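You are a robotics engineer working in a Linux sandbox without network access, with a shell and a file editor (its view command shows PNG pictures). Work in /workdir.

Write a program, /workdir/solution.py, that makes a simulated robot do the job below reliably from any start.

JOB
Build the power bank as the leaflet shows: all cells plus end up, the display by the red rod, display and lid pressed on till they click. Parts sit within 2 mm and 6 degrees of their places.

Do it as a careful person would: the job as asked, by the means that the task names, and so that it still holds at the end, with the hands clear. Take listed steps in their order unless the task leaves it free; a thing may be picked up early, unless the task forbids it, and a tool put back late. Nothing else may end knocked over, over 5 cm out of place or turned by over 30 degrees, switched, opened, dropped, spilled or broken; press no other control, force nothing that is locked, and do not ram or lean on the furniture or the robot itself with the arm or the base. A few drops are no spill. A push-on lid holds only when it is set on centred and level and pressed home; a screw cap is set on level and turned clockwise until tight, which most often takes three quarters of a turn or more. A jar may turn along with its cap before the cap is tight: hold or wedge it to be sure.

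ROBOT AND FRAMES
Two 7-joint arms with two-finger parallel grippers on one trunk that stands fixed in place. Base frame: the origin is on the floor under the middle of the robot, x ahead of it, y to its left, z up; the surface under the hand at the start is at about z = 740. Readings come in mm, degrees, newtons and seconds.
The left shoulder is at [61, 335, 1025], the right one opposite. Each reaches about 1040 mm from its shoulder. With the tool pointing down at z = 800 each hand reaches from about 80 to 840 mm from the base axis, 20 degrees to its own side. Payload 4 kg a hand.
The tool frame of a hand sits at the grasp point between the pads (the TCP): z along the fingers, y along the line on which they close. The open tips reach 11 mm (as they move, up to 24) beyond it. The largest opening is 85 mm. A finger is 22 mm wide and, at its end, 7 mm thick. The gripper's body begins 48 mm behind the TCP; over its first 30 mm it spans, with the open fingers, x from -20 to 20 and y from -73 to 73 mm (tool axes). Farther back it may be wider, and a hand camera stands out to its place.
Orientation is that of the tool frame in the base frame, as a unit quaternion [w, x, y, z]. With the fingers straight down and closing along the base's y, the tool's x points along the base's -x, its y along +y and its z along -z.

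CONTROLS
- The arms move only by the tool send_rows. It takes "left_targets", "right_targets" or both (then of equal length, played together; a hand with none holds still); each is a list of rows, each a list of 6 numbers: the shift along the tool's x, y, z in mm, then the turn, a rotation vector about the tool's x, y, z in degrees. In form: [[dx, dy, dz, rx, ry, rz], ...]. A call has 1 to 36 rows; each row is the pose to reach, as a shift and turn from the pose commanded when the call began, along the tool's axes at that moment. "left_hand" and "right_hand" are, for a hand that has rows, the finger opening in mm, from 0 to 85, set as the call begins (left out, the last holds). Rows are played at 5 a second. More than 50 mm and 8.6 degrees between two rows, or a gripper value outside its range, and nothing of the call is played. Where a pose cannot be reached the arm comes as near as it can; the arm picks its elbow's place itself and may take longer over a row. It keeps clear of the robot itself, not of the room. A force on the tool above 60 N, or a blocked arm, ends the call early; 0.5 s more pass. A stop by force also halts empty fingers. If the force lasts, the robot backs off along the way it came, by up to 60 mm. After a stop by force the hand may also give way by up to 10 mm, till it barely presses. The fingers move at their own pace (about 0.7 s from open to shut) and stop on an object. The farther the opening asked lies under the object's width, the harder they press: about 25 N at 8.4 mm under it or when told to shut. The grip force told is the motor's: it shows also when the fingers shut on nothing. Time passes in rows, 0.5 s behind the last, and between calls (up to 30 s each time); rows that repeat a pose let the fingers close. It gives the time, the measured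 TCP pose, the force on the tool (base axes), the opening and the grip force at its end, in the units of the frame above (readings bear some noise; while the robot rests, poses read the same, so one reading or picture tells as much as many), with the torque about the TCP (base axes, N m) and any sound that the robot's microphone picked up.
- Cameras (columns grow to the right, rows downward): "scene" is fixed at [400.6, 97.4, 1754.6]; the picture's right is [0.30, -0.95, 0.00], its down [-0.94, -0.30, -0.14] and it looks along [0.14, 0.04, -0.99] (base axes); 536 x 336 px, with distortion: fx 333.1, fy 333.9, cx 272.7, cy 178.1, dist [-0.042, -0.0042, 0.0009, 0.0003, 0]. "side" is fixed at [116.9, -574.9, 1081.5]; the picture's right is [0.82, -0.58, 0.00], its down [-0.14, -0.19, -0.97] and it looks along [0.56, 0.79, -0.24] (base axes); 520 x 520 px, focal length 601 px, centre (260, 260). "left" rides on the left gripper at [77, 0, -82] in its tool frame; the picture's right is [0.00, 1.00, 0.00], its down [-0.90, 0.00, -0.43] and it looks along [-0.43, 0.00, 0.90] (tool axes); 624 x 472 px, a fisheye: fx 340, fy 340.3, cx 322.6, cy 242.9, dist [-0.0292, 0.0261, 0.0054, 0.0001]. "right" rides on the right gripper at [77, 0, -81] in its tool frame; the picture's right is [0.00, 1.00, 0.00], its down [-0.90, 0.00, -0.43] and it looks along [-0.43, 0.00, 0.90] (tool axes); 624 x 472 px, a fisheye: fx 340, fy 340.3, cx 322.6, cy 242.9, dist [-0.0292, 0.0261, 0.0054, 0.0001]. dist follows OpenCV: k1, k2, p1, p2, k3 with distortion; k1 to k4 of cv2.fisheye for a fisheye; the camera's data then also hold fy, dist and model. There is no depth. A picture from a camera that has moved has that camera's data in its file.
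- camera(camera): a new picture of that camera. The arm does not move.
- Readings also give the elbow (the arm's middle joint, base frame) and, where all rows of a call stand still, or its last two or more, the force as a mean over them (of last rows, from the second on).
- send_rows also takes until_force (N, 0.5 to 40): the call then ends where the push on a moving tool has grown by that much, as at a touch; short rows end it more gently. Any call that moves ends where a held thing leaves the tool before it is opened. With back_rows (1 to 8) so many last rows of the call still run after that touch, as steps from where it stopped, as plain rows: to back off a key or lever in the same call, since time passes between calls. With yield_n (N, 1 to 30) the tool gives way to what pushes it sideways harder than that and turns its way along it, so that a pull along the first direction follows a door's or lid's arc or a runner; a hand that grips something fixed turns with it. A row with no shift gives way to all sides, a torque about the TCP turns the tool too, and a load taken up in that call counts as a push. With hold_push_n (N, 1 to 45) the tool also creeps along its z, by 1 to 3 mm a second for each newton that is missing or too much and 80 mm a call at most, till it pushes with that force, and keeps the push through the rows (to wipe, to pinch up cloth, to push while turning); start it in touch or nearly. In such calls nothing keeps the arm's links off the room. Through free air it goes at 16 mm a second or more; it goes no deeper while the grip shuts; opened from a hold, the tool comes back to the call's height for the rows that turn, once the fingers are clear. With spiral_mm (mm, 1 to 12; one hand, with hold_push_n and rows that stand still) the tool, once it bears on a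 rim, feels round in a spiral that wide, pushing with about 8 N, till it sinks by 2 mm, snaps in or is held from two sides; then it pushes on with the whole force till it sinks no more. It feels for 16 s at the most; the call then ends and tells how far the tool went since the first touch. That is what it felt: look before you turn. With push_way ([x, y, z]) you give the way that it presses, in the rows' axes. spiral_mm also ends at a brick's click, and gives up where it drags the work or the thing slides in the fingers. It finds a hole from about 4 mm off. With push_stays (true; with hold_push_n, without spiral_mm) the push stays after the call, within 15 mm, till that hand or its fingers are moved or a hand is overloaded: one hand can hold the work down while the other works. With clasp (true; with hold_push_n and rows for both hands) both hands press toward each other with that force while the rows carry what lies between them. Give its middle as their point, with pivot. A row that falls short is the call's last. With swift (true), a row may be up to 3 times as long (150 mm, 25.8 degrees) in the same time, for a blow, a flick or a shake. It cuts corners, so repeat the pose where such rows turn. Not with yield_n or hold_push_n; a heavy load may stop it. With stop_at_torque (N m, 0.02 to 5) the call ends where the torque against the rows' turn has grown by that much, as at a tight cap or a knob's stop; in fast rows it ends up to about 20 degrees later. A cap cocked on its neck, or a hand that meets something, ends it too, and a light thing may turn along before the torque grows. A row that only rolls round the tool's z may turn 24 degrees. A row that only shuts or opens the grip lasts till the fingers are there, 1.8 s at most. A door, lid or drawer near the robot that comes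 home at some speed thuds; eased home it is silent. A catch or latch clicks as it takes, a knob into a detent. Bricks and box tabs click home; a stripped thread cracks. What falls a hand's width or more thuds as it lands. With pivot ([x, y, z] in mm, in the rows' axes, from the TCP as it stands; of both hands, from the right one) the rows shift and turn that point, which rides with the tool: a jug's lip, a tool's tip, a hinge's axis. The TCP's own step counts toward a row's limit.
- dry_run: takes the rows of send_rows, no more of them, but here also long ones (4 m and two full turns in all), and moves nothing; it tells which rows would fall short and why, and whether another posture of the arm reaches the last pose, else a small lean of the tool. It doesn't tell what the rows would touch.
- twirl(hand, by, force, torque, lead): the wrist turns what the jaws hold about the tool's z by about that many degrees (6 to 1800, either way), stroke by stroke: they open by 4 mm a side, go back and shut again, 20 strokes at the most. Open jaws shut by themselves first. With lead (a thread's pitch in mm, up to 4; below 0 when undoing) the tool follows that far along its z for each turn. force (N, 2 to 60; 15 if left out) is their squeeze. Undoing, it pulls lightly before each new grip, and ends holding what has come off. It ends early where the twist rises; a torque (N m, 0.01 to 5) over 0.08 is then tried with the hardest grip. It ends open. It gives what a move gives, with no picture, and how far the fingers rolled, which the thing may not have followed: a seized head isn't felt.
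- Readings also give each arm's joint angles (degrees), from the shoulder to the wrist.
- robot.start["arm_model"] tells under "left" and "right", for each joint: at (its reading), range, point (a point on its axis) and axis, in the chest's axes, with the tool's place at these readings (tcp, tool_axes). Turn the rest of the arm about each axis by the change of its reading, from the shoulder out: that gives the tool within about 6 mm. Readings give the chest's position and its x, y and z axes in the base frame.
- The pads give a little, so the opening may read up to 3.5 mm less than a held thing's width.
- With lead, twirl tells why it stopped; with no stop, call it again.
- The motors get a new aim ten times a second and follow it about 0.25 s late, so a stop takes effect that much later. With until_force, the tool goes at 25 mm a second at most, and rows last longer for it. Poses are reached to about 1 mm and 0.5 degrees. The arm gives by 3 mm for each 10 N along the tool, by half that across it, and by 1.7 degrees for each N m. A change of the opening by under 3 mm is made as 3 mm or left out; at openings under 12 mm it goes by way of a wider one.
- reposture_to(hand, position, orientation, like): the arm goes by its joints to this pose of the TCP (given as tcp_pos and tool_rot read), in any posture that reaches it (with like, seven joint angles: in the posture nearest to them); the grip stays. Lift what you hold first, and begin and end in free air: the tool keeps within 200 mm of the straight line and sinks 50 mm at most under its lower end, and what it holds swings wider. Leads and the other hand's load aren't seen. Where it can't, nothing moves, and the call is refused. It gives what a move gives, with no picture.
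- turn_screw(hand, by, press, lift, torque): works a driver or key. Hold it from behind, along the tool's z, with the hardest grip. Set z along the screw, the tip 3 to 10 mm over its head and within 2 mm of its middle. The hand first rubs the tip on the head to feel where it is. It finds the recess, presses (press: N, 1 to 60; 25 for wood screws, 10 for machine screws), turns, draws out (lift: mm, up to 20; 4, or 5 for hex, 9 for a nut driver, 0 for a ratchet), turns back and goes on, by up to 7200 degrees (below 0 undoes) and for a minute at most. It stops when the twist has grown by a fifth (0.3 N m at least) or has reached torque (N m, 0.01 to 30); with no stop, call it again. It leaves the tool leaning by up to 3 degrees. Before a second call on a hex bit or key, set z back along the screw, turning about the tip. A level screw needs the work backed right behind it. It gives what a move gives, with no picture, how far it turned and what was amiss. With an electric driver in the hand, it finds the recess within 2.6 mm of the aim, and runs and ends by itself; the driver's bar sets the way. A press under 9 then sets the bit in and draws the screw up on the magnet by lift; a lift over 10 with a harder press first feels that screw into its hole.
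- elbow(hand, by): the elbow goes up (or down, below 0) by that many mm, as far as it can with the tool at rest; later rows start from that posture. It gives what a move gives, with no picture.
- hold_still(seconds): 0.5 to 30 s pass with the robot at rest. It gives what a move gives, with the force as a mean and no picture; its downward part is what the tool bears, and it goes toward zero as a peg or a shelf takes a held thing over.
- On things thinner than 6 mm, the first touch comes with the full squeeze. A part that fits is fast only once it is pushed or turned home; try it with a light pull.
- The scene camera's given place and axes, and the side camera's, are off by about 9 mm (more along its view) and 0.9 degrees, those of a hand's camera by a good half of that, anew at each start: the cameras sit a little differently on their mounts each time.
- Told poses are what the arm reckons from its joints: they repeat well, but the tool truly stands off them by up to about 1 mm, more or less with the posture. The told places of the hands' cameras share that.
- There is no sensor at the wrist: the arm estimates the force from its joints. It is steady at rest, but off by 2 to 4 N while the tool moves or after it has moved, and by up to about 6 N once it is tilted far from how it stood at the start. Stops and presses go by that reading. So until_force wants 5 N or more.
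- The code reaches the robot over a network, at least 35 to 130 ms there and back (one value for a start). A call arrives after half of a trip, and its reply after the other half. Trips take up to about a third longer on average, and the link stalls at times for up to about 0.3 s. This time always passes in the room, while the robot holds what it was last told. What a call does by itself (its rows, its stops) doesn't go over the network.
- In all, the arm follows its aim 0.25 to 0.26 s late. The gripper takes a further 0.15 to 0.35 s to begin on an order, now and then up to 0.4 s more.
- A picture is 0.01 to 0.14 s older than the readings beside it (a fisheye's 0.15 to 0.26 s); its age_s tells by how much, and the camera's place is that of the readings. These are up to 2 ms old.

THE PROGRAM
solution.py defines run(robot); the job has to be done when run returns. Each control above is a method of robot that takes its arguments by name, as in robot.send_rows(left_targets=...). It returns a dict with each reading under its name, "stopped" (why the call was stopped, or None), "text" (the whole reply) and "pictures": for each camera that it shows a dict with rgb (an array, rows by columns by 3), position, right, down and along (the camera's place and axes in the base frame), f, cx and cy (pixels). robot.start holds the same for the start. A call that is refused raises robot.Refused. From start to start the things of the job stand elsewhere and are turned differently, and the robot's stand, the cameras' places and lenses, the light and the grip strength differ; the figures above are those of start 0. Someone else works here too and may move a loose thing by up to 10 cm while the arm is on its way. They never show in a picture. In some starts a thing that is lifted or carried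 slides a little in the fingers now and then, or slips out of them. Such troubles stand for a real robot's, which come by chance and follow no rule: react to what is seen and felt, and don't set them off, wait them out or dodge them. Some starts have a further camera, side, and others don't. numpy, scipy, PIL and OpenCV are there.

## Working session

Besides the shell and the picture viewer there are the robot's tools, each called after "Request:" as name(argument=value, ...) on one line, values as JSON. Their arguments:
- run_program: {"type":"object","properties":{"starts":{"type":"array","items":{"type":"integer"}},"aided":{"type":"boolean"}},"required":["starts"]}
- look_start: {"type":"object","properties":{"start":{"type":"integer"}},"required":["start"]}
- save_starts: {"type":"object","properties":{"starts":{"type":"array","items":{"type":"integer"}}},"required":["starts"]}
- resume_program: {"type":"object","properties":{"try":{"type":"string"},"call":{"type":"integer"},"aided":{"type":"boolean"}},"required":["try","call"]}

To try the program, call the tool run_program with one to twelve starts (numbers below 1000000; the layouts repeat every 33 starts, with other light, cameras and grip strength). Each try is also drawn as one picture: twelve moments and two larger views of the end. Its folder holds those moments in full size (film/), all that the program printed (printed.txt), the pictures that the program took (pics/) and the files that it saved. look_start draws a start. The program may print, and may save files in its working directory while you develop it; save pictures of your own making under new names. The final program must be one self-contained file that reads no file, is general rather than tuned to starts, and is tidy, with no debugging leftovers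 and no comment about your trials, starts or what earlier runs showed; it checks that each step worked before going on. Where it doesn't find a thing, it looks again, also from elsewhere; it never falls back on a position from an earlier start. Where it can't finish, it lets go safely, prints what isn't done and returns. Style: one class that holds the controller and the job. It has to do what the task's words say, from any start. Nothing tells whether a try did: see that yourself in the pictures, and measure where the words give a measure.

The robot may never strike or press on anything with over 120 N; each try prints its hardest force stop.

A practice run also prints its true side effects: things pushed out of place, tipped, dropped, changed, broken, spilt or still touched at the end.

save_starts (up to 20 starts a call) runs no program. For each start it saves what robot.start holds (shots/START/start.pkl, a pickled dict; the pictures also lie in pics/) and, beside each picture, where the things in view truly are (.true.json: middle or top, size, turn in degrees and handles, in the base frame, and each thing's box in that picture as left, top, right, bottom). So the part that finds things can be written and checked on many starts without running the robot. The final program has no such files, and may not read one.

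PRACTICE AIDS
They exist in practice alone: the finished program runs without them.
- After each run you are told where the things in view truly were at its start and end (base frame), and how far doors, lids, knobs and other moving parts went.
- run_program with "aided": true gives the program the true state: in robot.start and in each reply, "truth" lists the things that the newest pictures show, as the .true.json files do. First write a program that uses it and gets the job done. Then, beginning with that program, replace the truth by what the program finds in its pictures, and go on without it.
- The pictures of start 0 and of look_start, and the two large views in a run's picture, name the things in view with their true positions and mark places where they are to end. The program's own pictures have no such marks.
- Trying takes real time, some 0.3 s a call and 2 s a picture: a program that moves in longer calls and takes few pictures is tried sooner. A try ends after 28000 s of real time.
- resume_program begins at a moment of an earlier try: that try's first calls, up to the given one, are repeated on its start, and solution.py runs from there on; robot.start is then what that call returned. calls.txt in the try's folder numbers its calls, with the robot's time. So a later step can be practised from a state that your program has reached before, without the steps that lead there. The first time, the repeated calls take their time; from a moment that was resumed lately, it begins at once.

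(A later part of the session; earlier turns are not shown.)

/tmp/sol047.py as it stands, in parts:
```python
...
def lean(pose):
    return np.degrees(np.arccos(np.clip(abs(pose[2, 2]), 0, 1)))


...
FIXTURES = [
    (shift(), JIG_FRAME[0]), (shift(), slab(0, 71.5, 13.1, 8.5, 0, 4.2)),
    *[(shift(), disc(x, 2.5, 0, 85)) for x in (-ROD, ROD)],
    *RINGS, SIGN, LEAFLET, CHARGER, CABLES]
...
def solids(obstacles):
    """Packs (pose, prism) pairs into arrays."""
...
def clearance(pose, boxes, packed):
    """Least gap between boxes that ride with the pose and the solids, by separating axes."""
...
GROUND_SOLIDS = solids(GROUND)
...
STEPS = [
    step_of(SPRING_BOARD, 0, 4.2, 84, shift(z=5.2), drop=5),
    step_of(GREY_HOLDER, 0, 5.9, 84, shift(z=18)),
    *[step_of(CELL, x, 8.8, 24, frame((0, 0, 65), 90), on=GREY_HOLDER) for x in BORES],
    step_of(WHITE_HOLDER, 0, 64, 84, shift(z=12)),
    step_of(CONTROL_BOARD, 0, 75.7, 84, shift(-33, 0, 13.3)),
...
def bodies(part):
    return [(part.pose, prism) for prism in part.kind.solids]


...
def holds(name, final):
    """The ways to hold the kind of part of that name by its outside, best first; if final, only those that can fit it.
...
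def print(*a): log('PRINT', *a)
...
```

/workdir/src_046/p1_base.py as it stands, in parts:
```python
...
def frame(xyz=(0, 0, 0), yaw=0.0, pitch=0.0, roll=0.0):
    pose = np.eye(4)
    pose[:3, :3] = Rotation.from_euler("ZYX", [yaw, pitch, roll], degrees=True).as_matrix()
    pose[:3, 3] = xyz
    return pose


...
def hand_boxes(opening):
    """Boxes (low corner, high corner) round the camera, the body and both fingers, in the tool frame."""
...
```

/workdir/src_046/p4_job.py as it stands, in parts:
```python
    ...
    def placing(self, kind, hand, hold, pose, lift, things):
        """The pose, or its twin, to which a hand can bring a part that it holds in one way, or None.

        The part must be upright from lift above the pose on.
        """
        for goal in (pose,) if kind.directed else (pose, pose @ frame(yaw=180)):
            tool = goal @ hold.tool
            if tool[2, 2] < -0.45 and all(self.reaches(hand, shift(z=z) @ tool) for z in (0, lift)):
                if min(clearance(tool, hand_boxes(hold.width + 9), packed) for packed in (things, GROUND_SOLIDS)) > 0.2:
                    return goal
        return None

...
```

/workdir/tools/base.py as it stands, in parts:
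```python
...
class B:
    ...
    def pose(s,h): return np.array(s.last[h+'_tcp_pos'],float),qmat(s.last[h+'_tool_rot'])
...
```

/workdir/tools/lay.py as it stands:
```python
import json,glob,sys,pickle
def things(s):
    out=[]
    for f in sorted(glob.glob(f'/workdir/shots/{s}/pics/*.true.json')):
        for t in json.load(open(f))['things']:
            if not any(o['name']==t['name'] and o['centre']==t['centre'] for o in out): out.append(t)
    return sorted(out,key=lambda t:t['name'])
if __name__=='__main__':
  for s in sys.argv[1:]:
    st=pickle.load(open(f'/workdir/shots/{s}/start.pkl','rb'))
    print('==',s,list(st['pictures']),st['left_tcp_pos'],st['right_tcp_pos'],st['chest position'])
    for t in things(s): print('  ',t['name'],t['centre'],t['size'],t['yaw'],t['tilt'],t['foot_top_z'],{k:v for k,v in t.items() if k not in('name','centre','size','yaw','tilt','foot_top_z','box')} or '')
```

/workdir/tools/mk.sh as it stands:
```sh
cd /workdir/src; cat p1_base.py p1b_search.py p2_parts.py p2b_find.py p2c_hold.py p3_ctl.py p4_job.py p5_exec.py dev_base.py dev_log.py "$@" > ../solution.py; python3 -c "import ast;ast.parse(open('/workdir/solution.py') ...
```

```bash
cd /workdir; cat src/p2b_find.py; cat tools/pol.py | head -40; cat tools/pl.py
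```

```text
# ---------------------------------------------------------------- recognising parts

def nearest_views(views, point, count=3):
    showing = [view for view in views if in_sight(view, point[None], SCREENS)[0]]
    return sorted(showing, key=lambda view: norm(view.camera[:3, 3] - point))[:count]


def off_tint(tints, colour):
    """How far tints are from a colour, which glare may have paled."""
    share = np.clip(tints @ colour / (colour @ colour), 0.55, 1)
    return norm(tints - share[..., None] * colour, axis=-1)


def off_colour(views, kind, pose):
    inside = itertools.product(*[np.linspace(low, high, count + 2)[1:-1]
                                 for low, high, count in zip(*box_of(kind.body), (15, 5, 3))])
    return off_tint(tint_at(views, apply(pose, list(inside))), kind.colour)


def shades(view, points):
    """Brightness at a grid of base-frame points."""
    pixels = project(view, apply(inv(view.camera), points)).astype(np.float32)
    return cv2.remap(view.image, pixels, None, cv2.INTER_LINEAR).sum(-1)


def cell_reversed(views, pose, blockers):
    """Whether the nearest view of an end has a cell the other way round: only the plus end has a button."""
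    face = np.array([(r * np.cos(angle), r * np.sin(angle), 1)
                     for r in (1.2, 2.4, 3.2, 4, 4.8) for angle in np.arange(16) * np.pi / 8])
    for view in views:
        eye = apply(inv(pose), view.camera[:3, 3])
        end = 65 * (eye[2] > 32)
        points = apply(pose, face * (1, 1, end))
        seen = in_sight(view, points, [(shift(), MAT_BOXES), *blockers])
        if abs(eye[2] - 32.5) - 32.5 > 0.4 * norm(eye - (0, 0, end)) and seen.mean() > 0.5:
            shade = shades(view, points[None, seen])[0]
            pattern = shade - face[seen] @ np.linalg.lstsq(face[seen], shade, rcond=None)[0]
            return (pattern.std() > 0.06 * shade.mean()) != (end > 0)
    return False


def display_reversed(views, pose):
    """Whether the battery sign on the display's face fits the views better the other way round."""
    grid = np.stack([*np.meshgrid(np.linspace(-16, 16, 129), np.linspace(-7, 7, 57)), np.full((57, 129), 8)], -1)
    marks = [(1, prism) for prism in DISPLAY.model.prisms[2:]] + [(-1, slab(-1.2, 9.9, 3.8, 0, 0, 8))]
    sign = sum(weight * (np.abs(grid[..., :2] - (prism.x, 0)) < prism.half).all(-1) for weight, prism in marks)
    sign = cv2.GaussianBlur(sign.astype(np.float32), (0, 0), 2)[5:-5, 12:-12]
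    forward, backward = (sum(cv2.matchTemplate(shades(view, apply(pose, grid)), way, cv2.TM_CCOEFF_NORMED).max()
                             for view in views) for way in (sign, sign[:, ::-1].copy()))
    return backward > forward


def looks_reversed(views, kind, pose, blockers):
    """Whether a part whose outline tells nothing of its ends lies the other way round."""
    views = nearest_views(views, apply(pose, box_of(kind.body).mean(0)), len(views))
    if kind is CELL:
        return cell_reversed(views, pose, blockers)
    return kind is DISPLAY and display_reversed(views[:3], pose)


def examine(views, kind, rest, spot, things, blockers=SCREENS, earlier=()):
    """The part that rests about at a spot among the things, tried at each turn that may look alike."""
    axes = np.abs(rest.pose[:3, :3].T)
    stubby = kind is BUTTON and not rest.upright
    hops = [axes @ (1.5, 0, 0), axes @ (0, 1.5, 0)] + [(PITCH, 0, 0)] * kind.repeating

    def best_of(grounds):
        fits = [fit(views, kind.model, ground @ rest.pose,
                    np.r_[axes @ (3, 3, 1.2), axes @ (4, 1.5, 3)] if lean(ground) > 0.5 else
                    np.r_[axes @ (3, 3, 0.4), axes @ (0.5, 0.3, 12 if stubby else 3)],
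                    (6, 4, 3, 3, 2, 2), blockers) for ground in grounds]
        return improved(max(fits, key=lambda found: found.score), views, kind.model, hops, blockers)

    turns = range(0, 360, 30 if stubby and not earlier else 180 if kind.directed else 360)
    grounds = [ground for turn in turns for ground in settled(spot @ frame(yaw=turn), rest.foot, things)]
    best = best_of(grounds + [spot] * bool(earlier or lean(spot) > 0.5))
    seen_in = [*views, *earlier]
    if looks_reversed(seen_in, kind, best.pose, blockers):
        pose = best.pose @ (frame((0, 0, 65), roll=180) if kind is CELL else frame(yaw=180))
        rest = min(kind.rests, key=lambda other: abs(other.pose[2, 2] - pose[2, 2]))
        best = best_of([pose @ inv(rest.pose)])
    stain = off_colour(views, kind, best.pose)
    return SimpleNamespace(kind=kind, rest=rest, spot=best.pose @ inv(rest.pose), pose=best.pose, views=seen_in,
                           score=best.score, stain=stain, shows=best.score > 0.38 and stain < kind.mottle)


def placed(kind, rest, spot):
    return SimpleNamespace(kind=kind, rest=rest, spot=spot, pose=spot @ rest.pose, views=[], score=1)


def on_look_alike(spot):
    """Whether a spot lies on a fixture whose edges can pass for a part's."""
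    column = np.array([((-3, -3, TABLE), (3, 3, 15))])
    return clearance(shift(*spot[:2, 3]), column, solids(LOOK_ALIKES)) < 0


def search(views, kind, rest, centre, half, things, raised):
    """Places in a region at which the views may show a part, each with its merit; if raised, on top of things."""
    points, tangents, _ = visible_edges(kind.model, apply(inv(rest.pose), (0, 0, 1e4)))
    points, tangents = apply(rest.pose, points), tangents @ rest.pose[:3, :3].T
    level = np.median(points[:, 2])
    keep = (np.abs(points[:, 2] - level) < 4) & (np.abs(tangents[:, 2]) < 0.5)
    length = np.ptp(points[:, 0])
    yaws = [0] if kind.round and rest.upright else range(0, 180, int(550 / max(length, 50)))
    found = []
    for floor in (MAT + 9, MAT + 18) if raised else (MAT, MAT + 7 if length > 100 and level < 5 else TABLE):
        plan = overhead(views, (*centre, floor - 1 + level), half, 2 if length > 100 else 1.5)
        score, best_yaw = scan(plan, points[keep, :2], tangents[keep][:, [1, 0]] * (1, -1), yaws)
        if norm(kind.colour) > 0.15 and kind is not CELL:
            score -= 2 * np.clip(off_tint(cv2.blur(plan.maps[..., 2:], (5, 5)), kind.colour) - 0.07, 0, 0.1)
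        best = [peak for peak in peaks(plan, score, best_yaw, 25, 12 + length / 5) if not on_look_alike(peak[1])]
        for strength, spot in best[:5 if length > 100 else 14]:
            near = nearest_views(views, spot[:3, 3])
            if strength > 0.15 and near:
                part = examine(near, kind, rest, spot, things)
                part.merit = part.score + strength - 3 * max(0, part.stain - 0.07)
                found += [part] if part.shows and not overlap(part, [STACK]) else []
    return found


def purple_share(views, grid):
    """For each point of a grid, the share of the views in which it has a cell's colour."""
    votes, count = 0, 0
    for view in views:
        purple = cv2.morphologyEx(np.uint8(off_tint(tint(view.image), CELL.colour) < 0.09),
                                  cv2.MORPH_CLOSE, np.ones((7, 7)))
        floor = grid[:, :, :1]
        seen = in_sight(view, floor.reshape(-1, 3), SCREENS).reshape(floor.shape[:3])
        seen &= norm(floor - view.camera[:3, 3], axis=-1) < 480
        pixels = project(view, apply(inv(view.camera), grid))
        shown = map_coordinates(purple, np.moveaxis(pixels[..., ::-1], -1, 0), float, order=0, cval=-1)
        seen = seen & (shown >= 0)
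        votes, count = votes + seen * shown, count + seen
    return votes / np.maximum(count, 2.5)


def search_slanted(views, centre, half, things, cells):
    """Cells at any slant, other than the known ones, where several views agree on their colour."""
    origin, step = np.r_[np.subtract(centre, half), TABLE], 4
    grid = origin + step * np.moveaxis(np.indices((half[0] // 2, half[1] // 2, 24)), 0, -1)
    share = purple_share(views, grid)
    for cell in cells:
        share[(np.abs(apply(inv(cell.pose), grid) - (0, 0, 32.5)) < (13, 13, 45)).all(-1)] = 0
    blobs, count = label(share > 0.6)
    share = gaussian_filter(share ** 2, 1)
    slants = [frame(yaw=yaw, pitch=pitch) for pitch in range(6, 91, 7) for yaw in range(0, 360, 10)]
    axes = np.array([slant[:3, 2] for slant in slants])[:, None] * np.linspace(-28, 28, 7)[:, None]
    found = []
    for middles in (grid[blobs == number] for number in range(1, count + 1)):
        if len(middles) > 60:
            lines = middles[::len(middles) // 400 + 1, None, None] + axes
            strength = map_coordinates(share, np.moveaxis(lines - origin, -1, 0) / step, order=1).mean(-1)
            middle, slant = np.unravel_index((strength * (lines[:, :, 0, 2] < 20)).argmax(), strength.shape)
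            guess = shift(*lines[middle, slant, 3]) @ slants[slant] @ shift(z=-32.5)
            near = nearest_views(views, lines[middle, slant, 3], 4)
            pose = max((fit(near, CELL.model, guess @ shift(z=z), (5, 5, 5, 8, 8, 0.1), (8, 6, 4, 3, 2, 2), SCREENS,
                            pivot=(0, 0, 32.5)) for z in (-6, 0, 6)), key=lambda other: other.score).pose
            rest = CELL.rests[int(lean(pose) > 45)]
            part = examine(near, CELL, rest, pose @ inv(rest.pose), things)
            part.merit = part.score + strength[middle, slant]
            found += [part] if part.shows and part.score > 0.5 else []
    return found


def bodies(part):
    return [(part.pose, prism) for prism in part.kind.solids]


def corners_of(pose, box):
    return apply(pose, list(itertools.product(*box.T)))


def top_of(part):
    return max(corners_of(part.pose, box_of(prism))[:, 2].max() for prism in part.kind.solids)


def overlap(part, things):
    """Whether a finding claims the room of one of the things."""
    core = box_of(part.kind.body) + [[1], [-1]] * np.array([3, 3, -3])
    return clearance(part.pose, core[None], solids(things)) < -2
from stock import *
import re
def cell_views():
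    out=[]
    for d in sorted(glob.glob('/workdir/runs/02[0-9]_start*'))+sorted(glob.glob('/workdir/runs/019*')):
        if not os.path.exists(d+'/log.txt'): continue
        L=open(d+'/log.txt').read().splitlines();n=None;run=os.path.basename(d);k=9
        for i,l in enumerate(L):
            if l.startswith('  view'): n=int(l.split()[1]);k+=1
            if l.startswith('PLAN'): k=-1
            if l.startswith('    fit cell') and k in (0,1) and not L[i-1].startswith('    fit'):
                p=np.array(re.search(r'\[(.*?)\]',l).group(1).split(),float)
                out.append((run,n,k,frame(p[:3],*p[3:])))
    return out
MATBOX=np.array([apply(p,box_of(b)) for p,b in GROUND[1:]])
def pattern(v,pose,z=65,R=(1.2,2.4,3.2,4,4.8)):
    face=np.array([(r*np.cos(a),r*np.sin(a),z) for r in R for a in np.arange(16)*np.pi/8])
    P=apply(pose,face);eye=v.camera[:3,3]-P.mean(0);c=eye@pose[:3,2]/norm(eye)*(1 if z else -1)
    ok=in_sight(v,P,[(shift(),MATBOX+[[-1],[1]])])
    if c<.3 or ok.mean()<.4: return None
    s=cv2.remap(v.image,project(v,apply(inv(v.camera),P[ok]))[None].astype(np.float32),None,cv2.INTER_LINEAR)[0].sum(1)
    A=np.c_[np.ones(ok.sum()),face[ok,:2]];r=s-A@np.linalg.lstsq(A,s,rcond=None)[0]
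    return norm(eye),c,ok.mean(),s.mean()/3,r.std()/s.mean()
if __name__=='__main__':
    rows=[]
    for run,n,k,p in cell_views():
        v=lv(run,n);up=p[2,2]>.9
        for z in (65,0):
            r=pattern(v,p,z)
            if r:
                rows.append((run,n,k,up,z,*r))
                if not up or r[-1]<.05: print(run,n,k,'up' if up else 'lying',z,np.round(r,3).tolist(),'%.3f'%r[-1])
    for k in (0,1): print(k,np.percentile([r[-1] for r in rows if r[2]==k and r[3]],[0,2,5,25,50,100])*100,np.percentile([r[5] for r in rows if r[2]==k and r[3]],[0,50,100]),len([r for r in rows if r[2]==k]))
from lib import *
KIND={s.kind.name:s.kind for s in STEPS}
FLIP=int(os.environ.get('FLIP',0))
def world(s):
    st=pickle.load(open(f'/workdir/shots/{s}/start.pkl','rb'))
    B=PowerBankBuilder(SimpleNamespace(start=st));T=things(s)
    c=[t for t in T if t['name']=='black end cap'][0]['centre'];J=frame((*c[:2],756.5),-90)
    for h in B.arms: B.rebase(h,J)
    for t in T:
        if t['name'] in NAMES:
            k=KIND[NAMES[t['name']]];rest=k.rests[1 if t['tilt']>60 else 0];h=(13.3 if k is CONTROL_BOARD else k.body.high)
            G=[g for g in settled(inv(J)@frame(t["centre"],t["yaw"]),rest.foot,[])]
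            g=min(G,key=lambda g:abs(lean(g)-(t['tilt'] if rest.upright else 0))+abs(apply(J@g@rest.pose,(0,0,h/2))[2]-t['centre'][2]))
            B.loose.append(SimpleNamespace(kind=k,rest=rest,pose=g@frame(yaw=FLIP*(not rest.upright))@rest.pose,spot=g@frame(yaw=FLIP*(not rest.upright)),t=t,views=[]))
            if rest.upright and abs(lean(g)-t['tilt'])>2.5: print('  settle',s,k.name,t['tilt'],[round(lean(g),1) for g in G])
    return B
def d(p):
    if p.push is not None: return 'SHOVE'+p.hand[0]+str(p.push.round())+str(show(p.part.pose@p.hold.approach).round())
    if p.hold.swings: return '*'+p.hand[0]+str(p.hold.name)
    n,o,t,y=p.hold.name;r=p.hold.roll
    return ('*' if p.moved else '')+p.hand[0]+"'"*n+(f"t{t}" if t else '')+(f"o{o}" if o else '')+(f"r{r}" if r else '')
if __name__=='__main__':
  for s in map(int,sys.argv[1:]):
    B=world(s);out=[];t0=time.time()
    for step in STEPS:
        txt=''
        for k in range(4):
            q=B.choose(step)
            if not q: txt+='NONE:'+step.kind.name;p=[p for p in B.loose if p.kind is step.kind][0];break
            p=q.part;B.hand=q.hand;txt+=('' if p.kind is step.kind else p.kind.name)+d(q)
            if not q.moved: break
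            vars(p).update(vars(q.moved));txt+='>'
        out.append(txt);B.loose=[o for o in B.loose if o is not p];B.built.append(step)
    print(s,' '.join(out[:2]),'|',' '.join(out[2:8]),'|',' '.join(out[8:]),f'{time.time()-t0:.0f}s',flush=True)
```

```bash
cd /workdir/tools; export OMP_NUM_THREADS=1 OPENBLAS_NUM_THREADS=1; grep -n "def lean" -A4 ../src/p1_base.py; cat > t_btn.py <<'E'
from lib import *
things=solids([b for p in STEPS[:11] for b in bodies(p)]+FIXTURES)
seen=set()
for h in holds('button',True):
    if h.name in seen: continue
    seen.add(h.name)
    for yaw in (0,180):
        tool=STEPS[11].pose@frame(yaw=yaw)@h.tool
        print(h.name,yaw,[round(clearance(tool,hand_boxes(o),things),1) for o in (h.width,h.width+9)])
E
python3 t_btn.py; sed -n 474,500p ../runs/047_start485/log.txt | grep "mv\|HAND" | cut -c1-200
```

```text
53:def lean(pose):
54-    return np.degrees(np.arccos(np.clip(abs(pose[2, 2]), 0, 1)))
55-
56-
57-def wrap(angle):
(0, 0, 0, 0) 0 [np.float64(4.0), np.float64(4.0)]
(0, 0, 0, 0) 180 [np.float64(4.0), np.float64(4.0)]
(0, 0, -15, 0) 0 [np.float64(3.1), np.float64(3.1)]
(0, 0, -15, 0) 180 [np.float64(4.4), np.float64(4.4)]
(0, -6, 0, 0) 0 [np.float64(4.1), np.float64(6.0)]
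(0, -6, 0, 0) 180 [np.float64(-2.0), np.float64(2.5)]
(0, 6, 0, 0) 0 [np.float64(-2.0), np.float64(2.5)]
(0, 6, 0, 0) 180 [np.float64(4.1), np.float64(6.0)]
(0, -6, -15, 0) 0 [np.float64(4.1), np.float64(6.0)]
(0, -6, -15, 0) 180 [np.float64(0.9), np.float64(2.5)]
(0, 0, 15, 0) 0 [np.float64(4.4), np.float64(4.4)]
(0, 0, 15, 0) 180 [np.float64(3.1), np.float64(3.1)]
(0, 6, 15, 0) 0 [np.float64(0.9), np.float64(2.5)]
(0, 6, 15, 0) 180 [np.float64(4.1), np.float64(6.0)]
  mv r call 351 t 652 [ 547.62 -239.28  246.29   90.21] e [-0.2  -1.12 -2.1 ]    F [-0.2, 0.4, -1.2] o 0.0  load None
  mv l call 356 t 663 [-61.74 189.42  34.06  30.15] e [-0.08  0.24 -0.01] 9   F [1.5, 2.6, 1.0] o 25.7  load None
  mv l call 359 t 666 [-61.54 189.22  16.16  30.15] e [-0.    0.52  0.47] 9   F [1.3, 1.8, 0.7] o 25.7  load None
  mv l call 360 t 667 [-61.74 189.42  16.66  30.15] e [-0.08  0.24 -0.03]    F [1.6, 2.3, 1.0] o 11.6  load None
  mv l call 361 t 668 [-61.74 189.42  16.76  30.15] e [-0.08  0.24 -0.13]    F [1.6, 2.3, 1.0] o 11.6  load None
  HAND button [ 0.01 -0.01 -0.    0.    0.    0.  ] 
  mv l call 365 t 677 [  17.84   44.23  105.16 -179.85] e [ 0.23  0.22 -1.23]    F [2.1, 0.4, 0.9] o 11.6  load [11.89 44.25 77.7   0.15 -0.24  0.08]
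  HAND button [-0.03 -0.04 -0.09  0.01  0.05  0.01] 
```

```bash
cd /workdir/tools; export OMP_NUM_THREADS=1 OPENBLAS_NUM_THREADS=1; (python3 pl.py $(seq 0 16) > /tmp/pl_old_a.txt &  python3 pl.py $(seq 17 32) > /tmp/pl_old_b.txt; wait)
cat > /tmp/e1.py <<'E'
import sys; sys.path.insert(0,'/workdir/tools'); from ed import *
rep('''        for goal in (pose,) if kind.directed else (pose, pose @ frame(yaw=180)):
            tool = goal @ hold.tool
''','''        boxes = np.concatenate([hand_boxes(hold.width), hand_boxes(hold.width + 9)])
        for goal in (pose,) if kind.directed else (pose, pose @ frame(yaw=180)):
            tool = goal @ hold.tool
''')
rep('''if min(clearance(tool, hand_boxes(hold.width + 9), packed) for packed in (things, GROUND_SOLIDS)) > 0.2:''',
'''if min(clearance(tool, boxes, packed) for packed in (things, GROUND_SOLIDS)) > 0.2:''')
rep('''    """Whether the nearest view of an end has a cell the other way round: only the plus end has a button."""
''','''    """Whether the nearest view of an end has a cell the other way round: only the plus end has a button.

    A standing cell is judged from close by only, as it will be seen so before it is taken.
    """
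''')
rep('''        if abs(eye[2] - 32.5) - 32.5 > 0.4 * norm(eye - (0, 0, end)) and seen.mean() > 0.5:
''','''        distance = norm(eye - (0, 0, end))
        if abs(eye[2] - end) > 0.4 * distance and seen.mean() > 0.5 and (distance < 220 or lean(pose) > 45):
''')
E
python3 /tmp/e1.py; (python3 pl.py $(seq 0 16) > /tmp/pl_new_a.txt &  python3 pl.py $(seq 17 32) > /tmp/pl_new_b.txt; wait)
for f in a b; do diff <(sed 's/ [0-9]*s$//' /tmp/pl_old_$f.txt) <(sed 's/ [0-9]*s$//' /tmp/pl_new_$f.txt); done; grep -c NONE /tmp/pl_new_?.txt
```

```text
/tmp/pl_new_a.txt:0
/tmp/pl_new_b.txt:0
```

```bash
cd /workdir; bash tools/mk.sh; cp -r src src_052; awk 'length>120{print FILENAME": "FNR}' src/p*.py
```

```text
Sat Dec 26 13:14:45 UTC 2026
```

Request:
run_program(starts=[486,487,488,489,490,491,492,493,494,495,496,497])

```text
start 486: the program ran to its end; ended at 1065 s after 611 calls; force stops 0; side effects: none; picture: runs/052_start486/film.png
truly, at the start (base frame, mm): green spring board middle [730.0, -85.0, 755.0], turned -90.0 degrees; tall grey cell holder middle [703.0, 301.0, 755.0], turned 81.0 degrees; purple cell middle [521.0, -9.0, 778.0], turned 113.0 degrees; purple cell middle [536.0, -59.0, 778.0], turned 136.0 degrees; purple cell middle [572.0, -163.0, 778.0], turned -33.0 degrees; purple cell middle [615.0, -30.0, 778.0], turned -90.0 degrees; purple cell middle [615.0, -85.0, 778.0], turned -90.0 degrees; purple cell middle [615.0, -140.0, 778.0], turned -90.0 degrees; white cell holder middle [630.0, 345.0, 752.0], turned -90.0 degrees; blue control board middle [670.0, -53.0, 760.0], turned 95.0 degrees; orange button middle [793.0, 11.0, 751.0], turned -98.0 degrees; aluminium sleeve middle [760.0, 345.0, 790.0],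 turned -90.0 degrees; charge display middle [817.0, -119.0, 750.0], turned -10.0 degrees; black port lid middle [561.0, 339.0, 750.0], turned -102.0 degrees; black end cap middle [620.0, 130.0, 795.0], turned -90.0 degrees; green job board middle [675.0, 130.0, 759.0], turned -90.0 degrees
truly, at the end (base frame, mm): green spring board middle [620.0, 131.0, 763.0], turned -90.0 degrees; tall grey cell holder middle [620.0, 131.0, 771.0], turned -90.0 degrees; purple cell middle [621.0, 182.0, 798.0], turned -97.0 degrees; purple cell middle [620.0, 161.0, 798.0], turned -74.0 degrees; purple cell middle [620.0, 99.0, 798.0], turned 117.0 degrees; purple cell middle [620.0, 120.0, 798.0], turned 133.0 degrees; purple cell middle [620.0, 141.0, 798.0], turned 79.0 degrees; purple cell middle [620.0, 78.0, 798.0], turned 0.0 degrees; white cell holder middle [620.0, 131.0, 827.0], turned -90.0 degrees; blue control board middle [620.0, 131.0, 839.0], turned -90.0 degrees; orange button middle [620.0, 119.0, 844.0], turned 143.0 degrees; aluminium sleeve middle [620.0, 131.0, 801.0], turned -90.0 degrees; charge display middle [620.0, 89.0, 842.0], turned -90.0 degrees; black port lid middle [620.0, 131.0, 843.0], turned -90.0 degrees; white usb lead middle [537.0, 603.0, 742.0]; white wide usb plug middle [516.0, 698.0, 744.0], turned 0.0 degrees

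start 487: the program ran to its end; ended at 1868 s after 934 calls; force stops 0; side effects: none; picture: runs/052_start487/film.png
truly, at the start (base frame, mm): green spring board middle [680.0, -85.0, 755.0], turned -90.0 degrees; tall grey cell holder middle [753.0, 267.0, 755.0], turned -83.0 degrees; purple cell middle [500.0, 30.0, 778.0], turned 95.0 degrees; purple cell middle [510.0, -85.0, 778.0], turned -90.0 degrees; purple cell middle [510.0, -140.0, 778.0], turned -90.0 degrees; purple cell middle [565.0, -30.0, 778.0], turned -90.0 degrees; purple cell middle [565.0, -85.0, 778.0], turned -90.0 degrees; purple cell middle [565.0, -140.0, 778.0], turned -90.0 degrees; white cell holder middle [580.0, 345.0, 752.0], turned -90.0 degrees; blue control board middle [660.0, 84.0, 753.0], turned -82.0 degrees; orange button middle [701.0, -192.0, 751.0], turned -141.0 degrees; aluminium sleeve middle [728.0, 429.0, 790.0], turned 137.0 degrees; charge display middle [771.0, -145.0, 750.0], turned -55.0 degrees; black port lid middle [488.0, 388.0, 750.0], turned -68.0 degrees; black end cap middle [570.0, 130.0, 795.0], turned -90.0 degrees; green job board middle [625.0, 130.0, 759.0], turned -90.0 degrees
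truly, at the end (base frame, mm): green spring board middle [571.0, 130.0, 763.0], turned -90.0 degrees; tall grey cell holder middle [570.0, 129.0, 771.0], turned 90.0 degrees; purple cell middle [570.0, 119.0, 798.0], turned -115.0 degrees; purple cell middle [570.0, 77.0, 798.0], turned 60.0 degrees; purple cell middle [570.0, 160.0, 798.0], turned 135.0 degrees; purple cell middle [570.0, 181.0, 798.0], turned 57.0 degrees; purple cell middle [570.0, 98.0, 798.0], turned 59.0 degrees; purple cell middle [570.0, 140.0, 798.0], turned 60.0 degrees; white cell holder middle [570.0, 129.0, 827.0], turned -90.0 degrees; blue control board middle [571.0, 129.0, 839.0], turned -90.0 degrees; orange button middle [701.0, -192.0, 751.0], turned -141.0 degrees; aluminium sleeve middle [728.0, 429.0, 790.0], turned 137.0 degrees; charge display middle [522.0, 95.0, 750.0], turned 177.0 degrees; black port lid middle [488.0, 388.0, 750.0], turned -68.0 degrees; white usb lead middle [487.0, 603.0, 742.0]; white wide usb plug middle [466.0, 697.0, 744.0], turned 0.0 degrees

start 488: the program ran to its end; ended at 904 s after 493 calls; force stops 0; side effects: none; picture: runs/052_start488/film.png
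truly, at the start (base frame, mm): green spring board middle [730.0, -35.0, 755.0], turned -90.0 degrees; tall grey cell holder middle [690.0, 395.0, 755.0], turned -90.0 degrees; purple cell middle [498.0, -44.0, 772.0], turned 12.0 degrees; purple cell middle [551.0, -55.0, 778.0], turned -150.0 degrees; purple cell middle [560.0, -90.0, 778.0], turned -90.0 degrees; purple cell middle [615.0, 20.0, 778.0], turned -90.0 degrees; purple cell middle [615.0, -35.0, 778.0], turned -90.0 degrees; purple cell middle [615.0, -90.0, 778.0], turned -90.0 degrees; white cell holder middle [630.0, 395.0, 752.0], turned -90.0 degrees; blue control board middle [724.0, -167.0, 751.0], turned 175.0 degrees; orange button middle [662.0, 152.0, 751.0], turned -45.0 degrees; aluminium sleeve middle [783.0, 486.0, 790.0], turned -85.0 degrees; charge display middle [792.0, -77.0, 750.0], turned -21.0 degrees; black port lid middle [532.0, 441.0, 750.0], turned 83.0 degrees; black end cap middle [620.0, 180.0, 795.0], turned -90.0 degrees; green job board middle [675.0, 180.0, 759.0], turned -90.0 degrees
truly, at the end (base frame, mm): green spring board middle [621.0, 180.0, 763.0], turned -90.0 degrees; tall grey cell holder middle [620.0, 180.0, 771.0], turned -90.0 degrees; purple cell middle [620.0, 149.0, 798.0], turned 162.0 degrees; purple cell middle [620.0, 170.0, 798.0], turned 0.0 degrees; purple cell middle [620.0, 191.0, 798.0], turned 75.0 degrees; purple cell middle [621.0, 233.0, 798.0], turned 59.0 degrees; purple cell middle [620.0, 128.0, 798.0], turned 60.0 degrees; purple cell middle [621.0, 212.0, 798.0], turned -15.0 degrees; white cell holder middle [620.0, 180.0, 827.0], turned -90.0 degrees; blue control board middle [620.0, 180.0, 839.0], turned -90.0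 degrees; orange button middle [620.0, 168.0, 844.0], turned 45.0 degrees; aluminium sleeve middle [620.0, 180.0, 801.0], turned 90.0 degrees; charge display middle [620.0, 138.0, 842.0], turned -90.0 degrees; black port lid middle [620.0, 180.0, 843.0], turned -90.0 degrees; white usb lead middle [537.0, 653.0, 742.0]; black end cap middle [620.0, 180.0, 795.0], turned -90.0 degrees

start 489: the program ran to its end; ended at 815 s after 449 calls; force stops 0; side effects: none; picture: runs/052_start489/film.png
truly, at the start (base frame, mm): green spring board middle [680.0, -35.0, 755.0], turned -90.0 degrees; tall grey cell holder middle [682.0, 399.0, 755.0], turned 50.0 degrees; purple cell middle [544.0, 80.0, 778.0], turned 11.0 degrees; purple cell middle [510.0, -35.0, 778.0], turned -90.0 degrees; purple cell middle [527.0, -135.0, 778.0], turned 70.0 degrees; purple cell middle [565.0, 20.0, 778.0], turned -90.0 degrees; purple cell middle [565.0, -35.0, 778.0], turned -90.0 degrees; purple cell middle [559.0, -69.0, 778.0], turned 72.0 degrees; white cell holder middle [580.0, 395.0, 752.0], turned -90.0 degrees; blue control board middle [708.0, 120.0, 753.0], turned 72.0 degrees; orange button middle [704.0, 176.0, 751.0], turned 51.0 degrees; aluminium sleeve middle [708.0, 277.0, 790.0], turned -2.0 degrees; charge display middle [733.0, -65.0, 750.0], turned -90.0 degrees; black port lid middle [491.0, 447.0, 750.0], turned -79.0 degrees; black end cap middle [570.0, 180.0, 795.0], turned -90.0 degrees; green job board middle [625.0, 180.0, 759.0], turned -90.0 degrees
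truly, at the end (base frame, mm): green spring board middle [570.0, 180.0, 763.0], turned -90.0 degrees; tall grey cell holder middle [570.0, 180.0, 771.0], turned -90.0 degrees; purple cell middle [569.0, 149.0, 798.0], turned 85.0 degrees; purple cell middle [569.0, 128.0, 798.0], turned 60.0 degrees; purple cell middle [570.0, 212.0, 798.0], turned -140.0 degrees; purple cell middle [570.0, 232.0, 798.0], turned 59.0 degrees; purple cell middle [569.0, 191.0, 798.0], turned -90.0 degrees; purple cell middle [570.0, 170.0, 798.0], turned -138.0 degrees; white cell holder middle [570.0, 180.0, 827.0], turned -90.0 degrees; blue control board middle [570.0, 180.0, 839.0], turned -90.0 degrees; orange button middle [570.0, 168.0, 844.0], turned -159.0 degrees; aluminium sleeve middle [571.0, 180.0, 801.0], turned 90.0 degrees; charge display middle [570.0, 138.0, 842.0], turned -91.0 degrees; black port lid middle [570.0, 180.0, 843.0], turned -90.0 degrees; white usb lead middle [487.0, 653.0, 742.0]; black end cap middle [570.0, 180.0, 795.0], turned -90.0 degrees

start 490: the program ran to its end; ended at 867 s after 481 calls; force stops 0; side effects: none; picture: runs/052_start490/film.png
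truly, at the start (base frame, mm): green spring board middle [730.0, -35.0, 755.0], turned -90.0 degrees; tall grey cell holder middle [746.0, 312.0, 755.0], turned 31.0 degrees; purple cell middle [520.0, -2.0, 778.0], turned -173.0 degrees; purple cell middle [560.0, -35.0, 778.0], turned -90.0 degrees; purple cell middle [560.0, -90.0, 778.0], turned -90.0 degrees; purple cell middle [615.0, 20.0, 778.0], turned -90.0 degrees; purple cell middle [615.0, -35.0, 778.0], turned -90.0 degrees; purple cell middle [615.0, -90.0, 778.0], turned -90.0 degrees; white cell holder middle [630.0, 395.0, 752.0], turned -90.0 degrees; blue control board middle [684.0, -150.0, 753.0], turned 170.0 degrees; orange button middle [782.0, -143.0, 751.0], turned 134.0 degrees; aluminium sleeve middle [685.0, 497.0, 790.0], turned 1.0 degrees; charge display middle [790.0, -105.0, 750.0], turned 11.0 degrees; black port lid middle [529.0, 425.0, 750.0], turned 108.0 degrees; black end cap middle [620.0, 180.0, 795.0], turned -90.0 degrees; green job board middle [675.0, 180.0, 759.0], turned -90.0 degrees
truly, at the end (base frame, mm): green spring board middle [620.0, 180.0, 763.0], turned -90.0 degrees; tall grey cell holder middle [621.0, 180.0, 771.0], turned 90.0 degrees; purple cell middle [621.0, 169.0, 798.0], turned -23.0 degrees; purple cell middle [621.0, 191.0, 798.0], turned 60.0 degrees; purple cell middle [621.0, 211.0, 798.0], turned 135.0 degrees; purple cell middle [621.0, 232.0, 798.0], turned 60.0 degrees; purple cell middle [621.0, 128.0, 798.0], turned 60.0 degrees; purple cell middle [621.0, 149.0, 798.0], turned 60.0 degrees; white cell holder middle [621.0, 180.0, 827.0], turned 90.0 degrees; blue control board middle [621.0, 180.0, 839.0], turned -90.0 degrees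; orange button middle [621.0, 168.0, 844.0], turned 147.0 degrees; aluminium sleeve middle [620.0, 180.0, 801.0], turned 90.0 degrees; charge display middle [621.0, 138.0, 842.0], turned -90.0 degrees; black port lid middle [620.0, 180.0, 843.0], turned -90.0 degrees; white usb lead middle [537.0, 653.0, 742.0]; black end cap middle [620.0, 180.0, 795.0], turned -90.0 degrees

start 491: the program ran to its end; ended at 919 s after 504 calls; force stops 0; side effects: none; picture: runs/052_start491/film.png
truly, at the start (base frame, mm): green spring board middle [730.0, -35.0, 755.0], turned -90.0 degrees; tall grey cell holder middle [702.0, 309.0, 755.0], turned 88.0 degrees; purple cell middle [472.0, 112.0, 749.0], turned 84.0 degrees; purple cell middle [533.0, -18.0, 778.0], turned -121.0 degrees; purple cell middle [476.0, -91.0, 772.0], turned -117.0 degrees; purple cell middle [615.0, 20.0, 778.0], turned -90.0 degrees; purple cell middle [601.0, -58.0, 778.0], turned -5.0 degrees; purple cell middle [615.0, -90.0, 778.0], turned -90.0 degrees; white cell holder middle [630.0, 395.0, 752.0], turned -90.0 degrees; blue control board middle [674.0, 95.0, 753.0], turned -79.0 degrees; orange button middle [765.0, 116.0, 751.0], turned 45.0 degrees; aluminium sleeve middle [791.0, 460.0, 790.0], turned 29.0 degrees; charge display middle [738.0, -133.0, 750.0], turned 85.0 degrees; black port lid middle [534.0, 443.0, 750.0], turned -50.0 degrees; black end cap middle [620.0, 180.0, 795.0], turned -90.0 degrees; green job board middle [675.0, 180.0, 759.0], turned -90.0 degrees
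truly, at the end (base frame, mm): green spring board middle [620.0, 180.0, 763.0], turned -90.0 degrees; tall grey cell holder middle [620.0, 180.0, 771.0], turned -90.0 degrees; purple cell middle [621.0, 128.0, 798.0], turned 123.0 degrees; purple cell middle [620.0, 169.0, 798.0], turned 29.0 degrees; purple cell middle [621.0, 148.0, 798.0], turned 33.0 degrees; purple cell middle [621.0, 232.0, 798.0], turned 60.0 degrees; purple cell middle [620.0, 211.0, 798.0], turned -5.0 degrees; purple cell middle [621.0, 191.0, 798.0], turned 60.0 degrees; white cell holder middle [621.0, 180.0, 827.0], turned -90.0 degrees; blue control board middle [621.0, 180.0, 839.0], turned -90.0 degrees; orange button middle [621.0, 168.0, 844.0], turned -150.0 degrees; aluminium sleeve middle [621.0, 180.0, 801.0], turned 90.0 degrees; charge display middle [620.0, 138.0, 842.0], turned -90.0 degrees; black port lid middle [620.0, 180.0, 843.0], turned -90.0 degrees; white usb lead middle [537.0, 653.0, 742.0]; black end cap middle [620.0, 180.0, 795.0], turned -90.0 degrees

start 492: the program ran to its end; ended at 1139 s after 611 calls; force stops 0; side effects: none; picture: runs/052_start492/film.png
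truly, at the start (base frame, mm): green spring board middle [680.0, -85.0, 755.0], turned -90.0 degrees; tall grey cell holder middle [754.0, 360.0, 755.0], turned -91.0 degrees; purple cell middle [483.0, -52.0, 778.0], turned -78.0 degrees; purple cell middle [510.0, -85.0, 778.0], turned -90.0 degrees; purple cell middle [528.0, -167.0, 778.0], turned 96.0 degrees; purple cell middle [565.0, -30.0, 778.0], turned -90.0 degrees; purple cell middle [565.0, -85.0, 778.0], turned -90.0 degrees; purple cell middle [565.0, -140.0, 778.0], turned -90.0 degrees; white cell holder middle [580.0, 345.0, 752.0], turned -90.0 degrees; blue control board middle [760.0, -162.0, 753.0], turned 92.0 degrees; orange button middle [650.0, 112.0, 751.0], turned 42.0 degrees; aluminium sleeve middle [662.0, 412.0, 790.0], turned 124.0 degrees; charge display middle [733.0, -115.0, 750.0], turned -90.0 degrees; black port lid middle [497.0, 413.0, 750.0], turned -54.0 degrees; black end cap middle [570.0, 130.0, 795.0], turned -90.0 degrees; green job board middle [625.0, 130.0, 759.0], turned -90.0 degrees
truly, at the end (base frame, mm): green spring board middle [570.0, 130.0, 763.0], turned -90.0 degrees; tall grey cell holder middle [571.0, 131.0, 771.0], turned 90.0 degrees; purple cell middle [570.0, 79.0, 798.0], turned 12.0 degrees; purple cell middle [571.0, 120.0, 798.0], turned 58.0 degrees; purple cell middle [570.0, 161.0, 798.0], turned -114.0 degrees; purple cell middle [570.0, 140.0, 798.0], turned 60.0 degrees; purple cell middle [571.0, 99.0, 798.0], turned -38.0 degrees; purple cell middle [571.0, 182.0, 798.0], turned -13.0 degrees; white cell holder middle [570.0, 131.0, 827.0], turned -90.0 degrees; blue control board middle [570.0, 130.0, 839.0], turned -90.0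 degrees; orange button middle [570.0, 118.0, 844.0], turned 117.0 degrees; aluminium sleeve middle [570.0, 130.0, 801.0], turned 90.0 degrees; charge display middle [570.0, 88.0, 842.0], turned -90.0 degrees; black port lid middle [570.0, 130.0, 843.0], turned -90.0 degrees; white usb lead middle [487.0, 603.0, 742.0]; white wide usb plug middle [466.0, 698.0, 744.0], turned 0.0 degrees

start 493: the program ran to its end; ended at 1040 s after 574 calls; force stops 0; side effects: none; picture: runs/052_start493/film.png
truly, at the start (base frame, mm): green spring board middle [730.0, -35.0, 755.0], turned -90.0 degrees; tall grey cell holder middle [690.0, 395.0, 755.0], turned -90.0 degrees; purple cell middle [525.0, 32.0, 778.0], turned 103.0 degrees; purple cell middle [560.0, -35.0, 778.0], turned -90.0 degrees; purple cell middle [560.0, -90.0, 778.0], turned -90.0 degrees; purple cell middle [615.0, 20.0, 778.0], turned -90.0 degrees; purple cell middle [615.0, -35.0, 778.0], turned -90.0 degrees; purple cell middle [615.0, -90.0, 778.0], turned -90.0 degrees; white cell holder middle [630.0, 395.0, 752.0], turned -90.0 degrees; blue control board middle [671.0, 109.0, 753.0], turned 82.0 degrees; orange button middle [737.0, 239.0, 751.0], turned 108.0 degrees; aluminium sleeve middle [779.0, 452.0, 790.0], turned 106.0 degrees; charge display middle [783.0, -65.0, 750.0], turned -90.0 degrees; black port lid middle [533.0, 433.0, 750.0], turned 152.0 degrees; black end cap middle [620.0, 180.0, 795.0], turned -90.0 degrees; green job board middle [675.0, 180.0, 759.0], turned -90.0 degrees
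truly, at the end (base frame, mm): green spring board middle [620.0, 179.0, 763.0], turned -90.0 degrees; tall grey cell holder middle [620.0, 180.0, 771.0], turned -90.0 degrees; purple cell middle [621.0, 127.0, 798.0], turned -107.0 degrees; purple cell middle [620.0, 232.0, 798.0], turned 135.0 degrees; purple cell middle [621.0, 211.0, 798.0], turned -13.0 degrees; purple cell middle [620.0, 169.0, 798.0], turned 58.0 degrees; purple cell middle [620.0, 191.0, 798.0], turned 60.0 degrees; purple cell middle [620.0, 149.0, 798.0], turned 60.0 degrees; white cell holder middle [620.0, 180.0, 827.0], turned 90.0 degrees; blue control board middle [620.0, 179.0, 839.0], turned -90.0 degrees; orange button middle [620.0, 167.0, 844.0], turned -103.0 degrees; aluminium sleeve middle [620.0, 180.0, 801.0], turned -90.0 degrees; charge display middle [620.0, 137.0, 842.0], turned -90.0 degrees; black port lid middle [620.0, 180.0, 843.0], turned -90.0 degrees; white usb lead middle [537.0, 653.0, 742.0]; black end cap middle [620.0, 180.0, 795.0], turned -90.0 degrees

start 494: the program ran to its end; ended at 1217 s after 636 calls; force stops 0; side effects: none; picture: runs/052_start494/film.png
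truly, at the start (base frame, mm): green spring board middle [680.0, 15.0, 755.0], turned -90.0 degrees; tall grey cell holder middle [737.0, 436.0, 755.0], turned -101.0 degrees; purple cell middle [416.0, 104.0, 749.0], turned 89.0 degrees; purple cell middle [429.0, -48.0, 772.0], turned -107.0 degrees; purple cell middle [510.0, -40.0, 778.0], turned -90.0 degrees; purple cell middle [565.0, 70.0, 778.0], turned -90.0 degrees; purple cell middle [565.0, 15.0, 778.0], turned -90.0 degrees; purple cell middle [565.0, -40.0, 778.0], turned -90.0 degrees; white cell holder middle [641.0, 317.0, 752.0], turned -71.0 degrees; blue control board middle [670.0, 144.0, 753.0], turned -156.0 degrees; orange button middle [718.0, -121.0, 746.0], turned 4.0 degrees; aluminium sleeve middle [679.0, 548.0, 790.0], turned -176.0 degrees; charge display middle [733.0, -15.0, 750.0], turned -90.0 degrees; black port lid middle [465.0, 528.0, 751.0], turned -48.0 degrees; black end cap middle [570.0, 230.0, 795.0], turned -90.0 degrees; green job board middle [625.0, 230.0, 759.0], turned -90.0 degrees
truly, at the end (base frame, mm): green spring board middle [570.0, 230.0, 763.0], turned -90.0 degrees; tall grey cell holder middle [571.0, 230.0, 771.0], turned 90.0 degrees; purple cell middle [571.0, 198.0, 798.0], turned -79.0 degrees; purple cell middle [571.0, 240.0, 798.0], turned 43.0 degrees; purple cell middle [571.0, 219.0, 798.0], turned 60.0 degrees; purple cell middle [571.0, 282.0, 798.0], turned 60.0 degrees; purple cell middle [571.0, 262.0, 798.0], turned 60.0 degrees; purple cell middle [571.0, 178.0, 798.0], turned 161.0 degrees; white cell holder middle [571.0, 230.0, 827.0], turned 90.0 degrees; blue control board middle [571.0, 230.0, 839.0], turned -90.0 degrees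; orange button middle [570.0, 218.0, 844.0], turned 67.0 degrees; aluminium sleeve middle [571.0, 230.0, 801.0], turned -90.0 degrees; charge display middle [571.0, 188.0, 842.0], turned -90.0 degrees; black port lid middle [570.0, 230.0, 843.0], turned -90.0 degrees; black end cap middle [570.0, 230.0, 795.0], turned -90.0 degrees; white usb lead middle [487.0, 703.0, 742.0]

start 495: the program ran to its end; ended at 878 s after 469 calls; force stops 0; side effects: none; picture: runs/052_start495/film.png
truly, at the start (base frame, mm): green spring board middle [680.0, -85.0, 755.0], turned -90.0 degrees; tall grey cell holder middle [742.0, 414.0, 755.0], turned 160.0 degrees; purple cell middle [468.0, -30.0, 778.0], turned 18.0 degrees; purple cell middle [510.0, -85.0, 778.0], turned -90.0 degrees; purple cell middle [508.0, -174.0, 778.0], turned -111.0 degrees; purple cell middle [565.0, -30.0, 778.0], turned -90.0 degrees; purple cell middle [565.0, -85.0, 778.0], turned -90.0 degrees; purple cell middle [565.0, -140.0, 778.0], turned -90.0 degrees; white cell holder middle [580.0, 345.0, 752.0], turned -90.0 degrees; blue control board middle [673.0, 40.0, 753.0], turned 159.0 degrees; orange button middle [645.0, 91.0, 751.0], turned 166.0 degrees; aluminium sleeve middle [730.0, 292.0, 790.0], turned -133.0 degrees; charge display middle [760.0, -113.0, 750.0], turned 109.0 degrees; black port lid middle [482.0, 420.0, 750.0], turned -23.0 degrees; black end cap middle [570.0, 130.0, 795.0], turned -90.0 degrees; green job board middle [625.0, 130.0, 759.0], turned -90.0 degrees
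truly, at the end (base frame, mm): green spring board middle [570.0, 130.0, 763.0], turned -90.0 degrees; tall grey cell holder middle [570.0, 130.0, 771.0], turned -90.0 degrees; purple cell middle [571.0, 78.0, 798.0], turned 168.0 degrees; purple cell middle [570.0, 182.0, 798.0], turned 60.0 degrees; purple cell middle [570.0, 141.0, 798.0], turned 39.0 degrees; purple cell middle [571.0, 120.0, 798.0], turned 60.0 degrees; purple cell middle [570.0, 162.0, 798.0], turned 60.0 degrees; purple cell middle [571.0, 99.0, 798.0], turned 60.0 degrees; white cell holder middle [570.0, 130.0, 827.0], turned -90.0 degrees; blue control board middle [570.0, 130.0, 839.0], turned -90.0 degrees; orange button middle [570.0, 118.0, 844.0], turned -121.0 degrees; aluminium sleeve middle [570.0, 130.0, 801.0], turned 90.0 degrees; charge display middle [570.0, 88.0, 842.0], turned -90.0 degrees; black port lid middle [570.0, 130.0, 843.0], turned -90.0 degrees; white usb lead middle [487.0, 603.0, 742.0]; white wide usb plug middle [466.0, 698.0, 744.0], turned 0.0 degrees

start 496: the program ran to its end; ended at 1088 s after 575 calls; force stops 0; side effects: none; picture: runs/052_start496/film.png
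truly, at the start (base frame, mm): green spring board middle [680.0, -85.0, 755.0], turned -90.0 degrees; tall grey cell holder middle [654.0, 309.0, 755.0], turned -79.0 degrees; purple cell middle [478.0, -34.0, 778.0], turned 93.0 degrees; purple cell middle [485.0, -79.0, 778.0], turned 47.0 degrees; purple cell middle [532.0, -242.0, 749.0], turned 1.0 degrees; purple cell middle [565.0, -30.0, 778.0], turned -90.0 degrees; purple cell middle [565.0, -85.0, 778.0], turned -90.0 degrees; purple cell middle [565.0, -140.0, 778.0], turned -90.0 degrees; white cell holder middle [580.0, 345.0, 752.0], turned -90.0 degrees; blue control board middle [671.0, 162.0, 753.0], turned 5.0 degrees; orange button middle [703.0, 90.0, 751.0], turned 137.0 degrees; aluminium sleeve middle [710.0, 345.0, 790.0], turned -90.0 degrees; charge display middle [770.0, -139.0, 750.0], turned 42.0 degrees; black port lid middle [476.0, 350.0, 750.0], turned 140.0 degrees; black end cap middle [570.0, 130.0, 795.0], turned -90.0 degrees; green job board middle [625.0, 130.0, 759.0], turned -90.0 degrees
truly, at the end (base frame, mm): green spring board middle [571.0, 130.0, 763.0], turned -90.0 degrees; tall grey cell holder middle [570.0, 130.0, 771.0], turned 90.0 degrees; purple cell middle [570.0, 141.0, 798.0], turned -117.0 degrees; purple cell middle [570.0, 120.0, 798.0], turned -163.0 degrees; purple cell middle [570.0, 79.0, 798.0], turned -102.0 degrees; purple cell middle [570.0, 100.0, 798.0], turned 60.0 degrees; purple cell middle [570.0, 162.0, 798.0], turned 60.0 degrees; purple cell middle [570.0, 182.0, 798.0], turned 60.0 degrees; white cell holder middle [570.0, 130.0, 827.0], turned -90.0 degrees; blue control board middle [570.0, 130.0, 839.0], turned -90.0 degrees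; orange button middle [570.0, 118.0, 844.0], turned -73.0 degrees; aluminium sleeve middle [570.0, 130.0, 801.0], turned -90.0 degrees; charge display middle [570.0, 88.0, 842.0], turned -90.0 degrees; black port lid middle [570.0, 130.0, 843.0], turned -90.0 degrees; white usb lead middle [487.0, 603.0, 742.0]; white wide usb plug middle [466.0, 698.0, 744.0], turned 0.0 degrees

start 497: the program ran to its end; ended at 1109 s after 587 calls; force stops 0; side effects: none; picture: runs/052_start497/film.png
truly, at the start (base frame, mm): green spring board middle [680.0, -85.0, 755.0], turned -90.0 degrees; tall grey cell holder middle [634.0, 328.0, 755.0], turned 94.0 degrees; purple cell middle [419.0, -6.0, 749.0], turned 88.0 degrees; purple cell middle [510.0, -85.0, 778.0], turned -90.0 degrees; purple cell middle [510.0, -140.0, 778.0], turned -90.0 degrees; purple cell middle [565.0, -30.0, 778.0], turned -90.0 degrees; purple cell middle [565.0, -85.0, 778.0], turned -90.0 degrees; purple cell middle [565.0, -140.0, 778.0], turned -90.0 degrees; white cell holder middle [580.0, 345.0, 752.0], turned -90.0 degrees; blue control board middle [682.0, 152.0, 753.0], turned -134.0 degrees; orange button middle [609.0, -230.0, 745.0], turned -127.0 degrees; aluminium sleeve middle [769.0, 360.0, 790.0], turned -84.0 degrees; charge display middle [733.0, -115.0, 750.0], turned -90.0 degrees; black port lid middle [517.0, 440.0, 750.0], turned -76.0 degrees; black end cap middle [570.0, 130.0, 795.0], turned -90.0 degrees; green job board middle [625.0, 130.0, 759.0], turned -90.0 degrees
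truly, at the end (base frame, mm): green spring board middle [570.0, 130.0, 763.0], turned -90.0 degrees; tall grey cell holder middle [571.0, 130.0, 771.0], turned 90.0 degrees; purple cell middle [571.0, 78.0, 798.0], turned -146.0 degrees; purple cell middle [571.0, 99.0, 798.0], turned 60.0 degrees; purple cell middle [571.0, 162.0, 798.0], turned 60.0 degrees; purple cell middle [571.0, 120.0, 798.0], turned 60.0 degrees; purple cell middle [570.0, 182.0, 798.0], turned 60.0 degrees; purple cell middle [571.0, 140.0, 798.0], turned 60.0 degrees; white cell holder middle [571.0, 130.0, 827.0], turned -90.0 degrees; blue control board middle [571.0, 130.0, 839.0], turned -90.0 degrees; orange button middle [571.0, 118.0, 844.0], turned 23.0 degrees; aluminium sleeve middle [571.0, 130.0, 801.0], turned 90.0 degrees; charge display middle [571.0, 88.0, 842.0], turned -90.0 degrees; black port lid middle [570.0, 130.0, 843.0], turned -90.0 degrees; white usb lead middle [487.0, 603.0, 742.0]; white wide usb plug middle [466.0, 698.0, 744.0], turned 0.0 degrees
```

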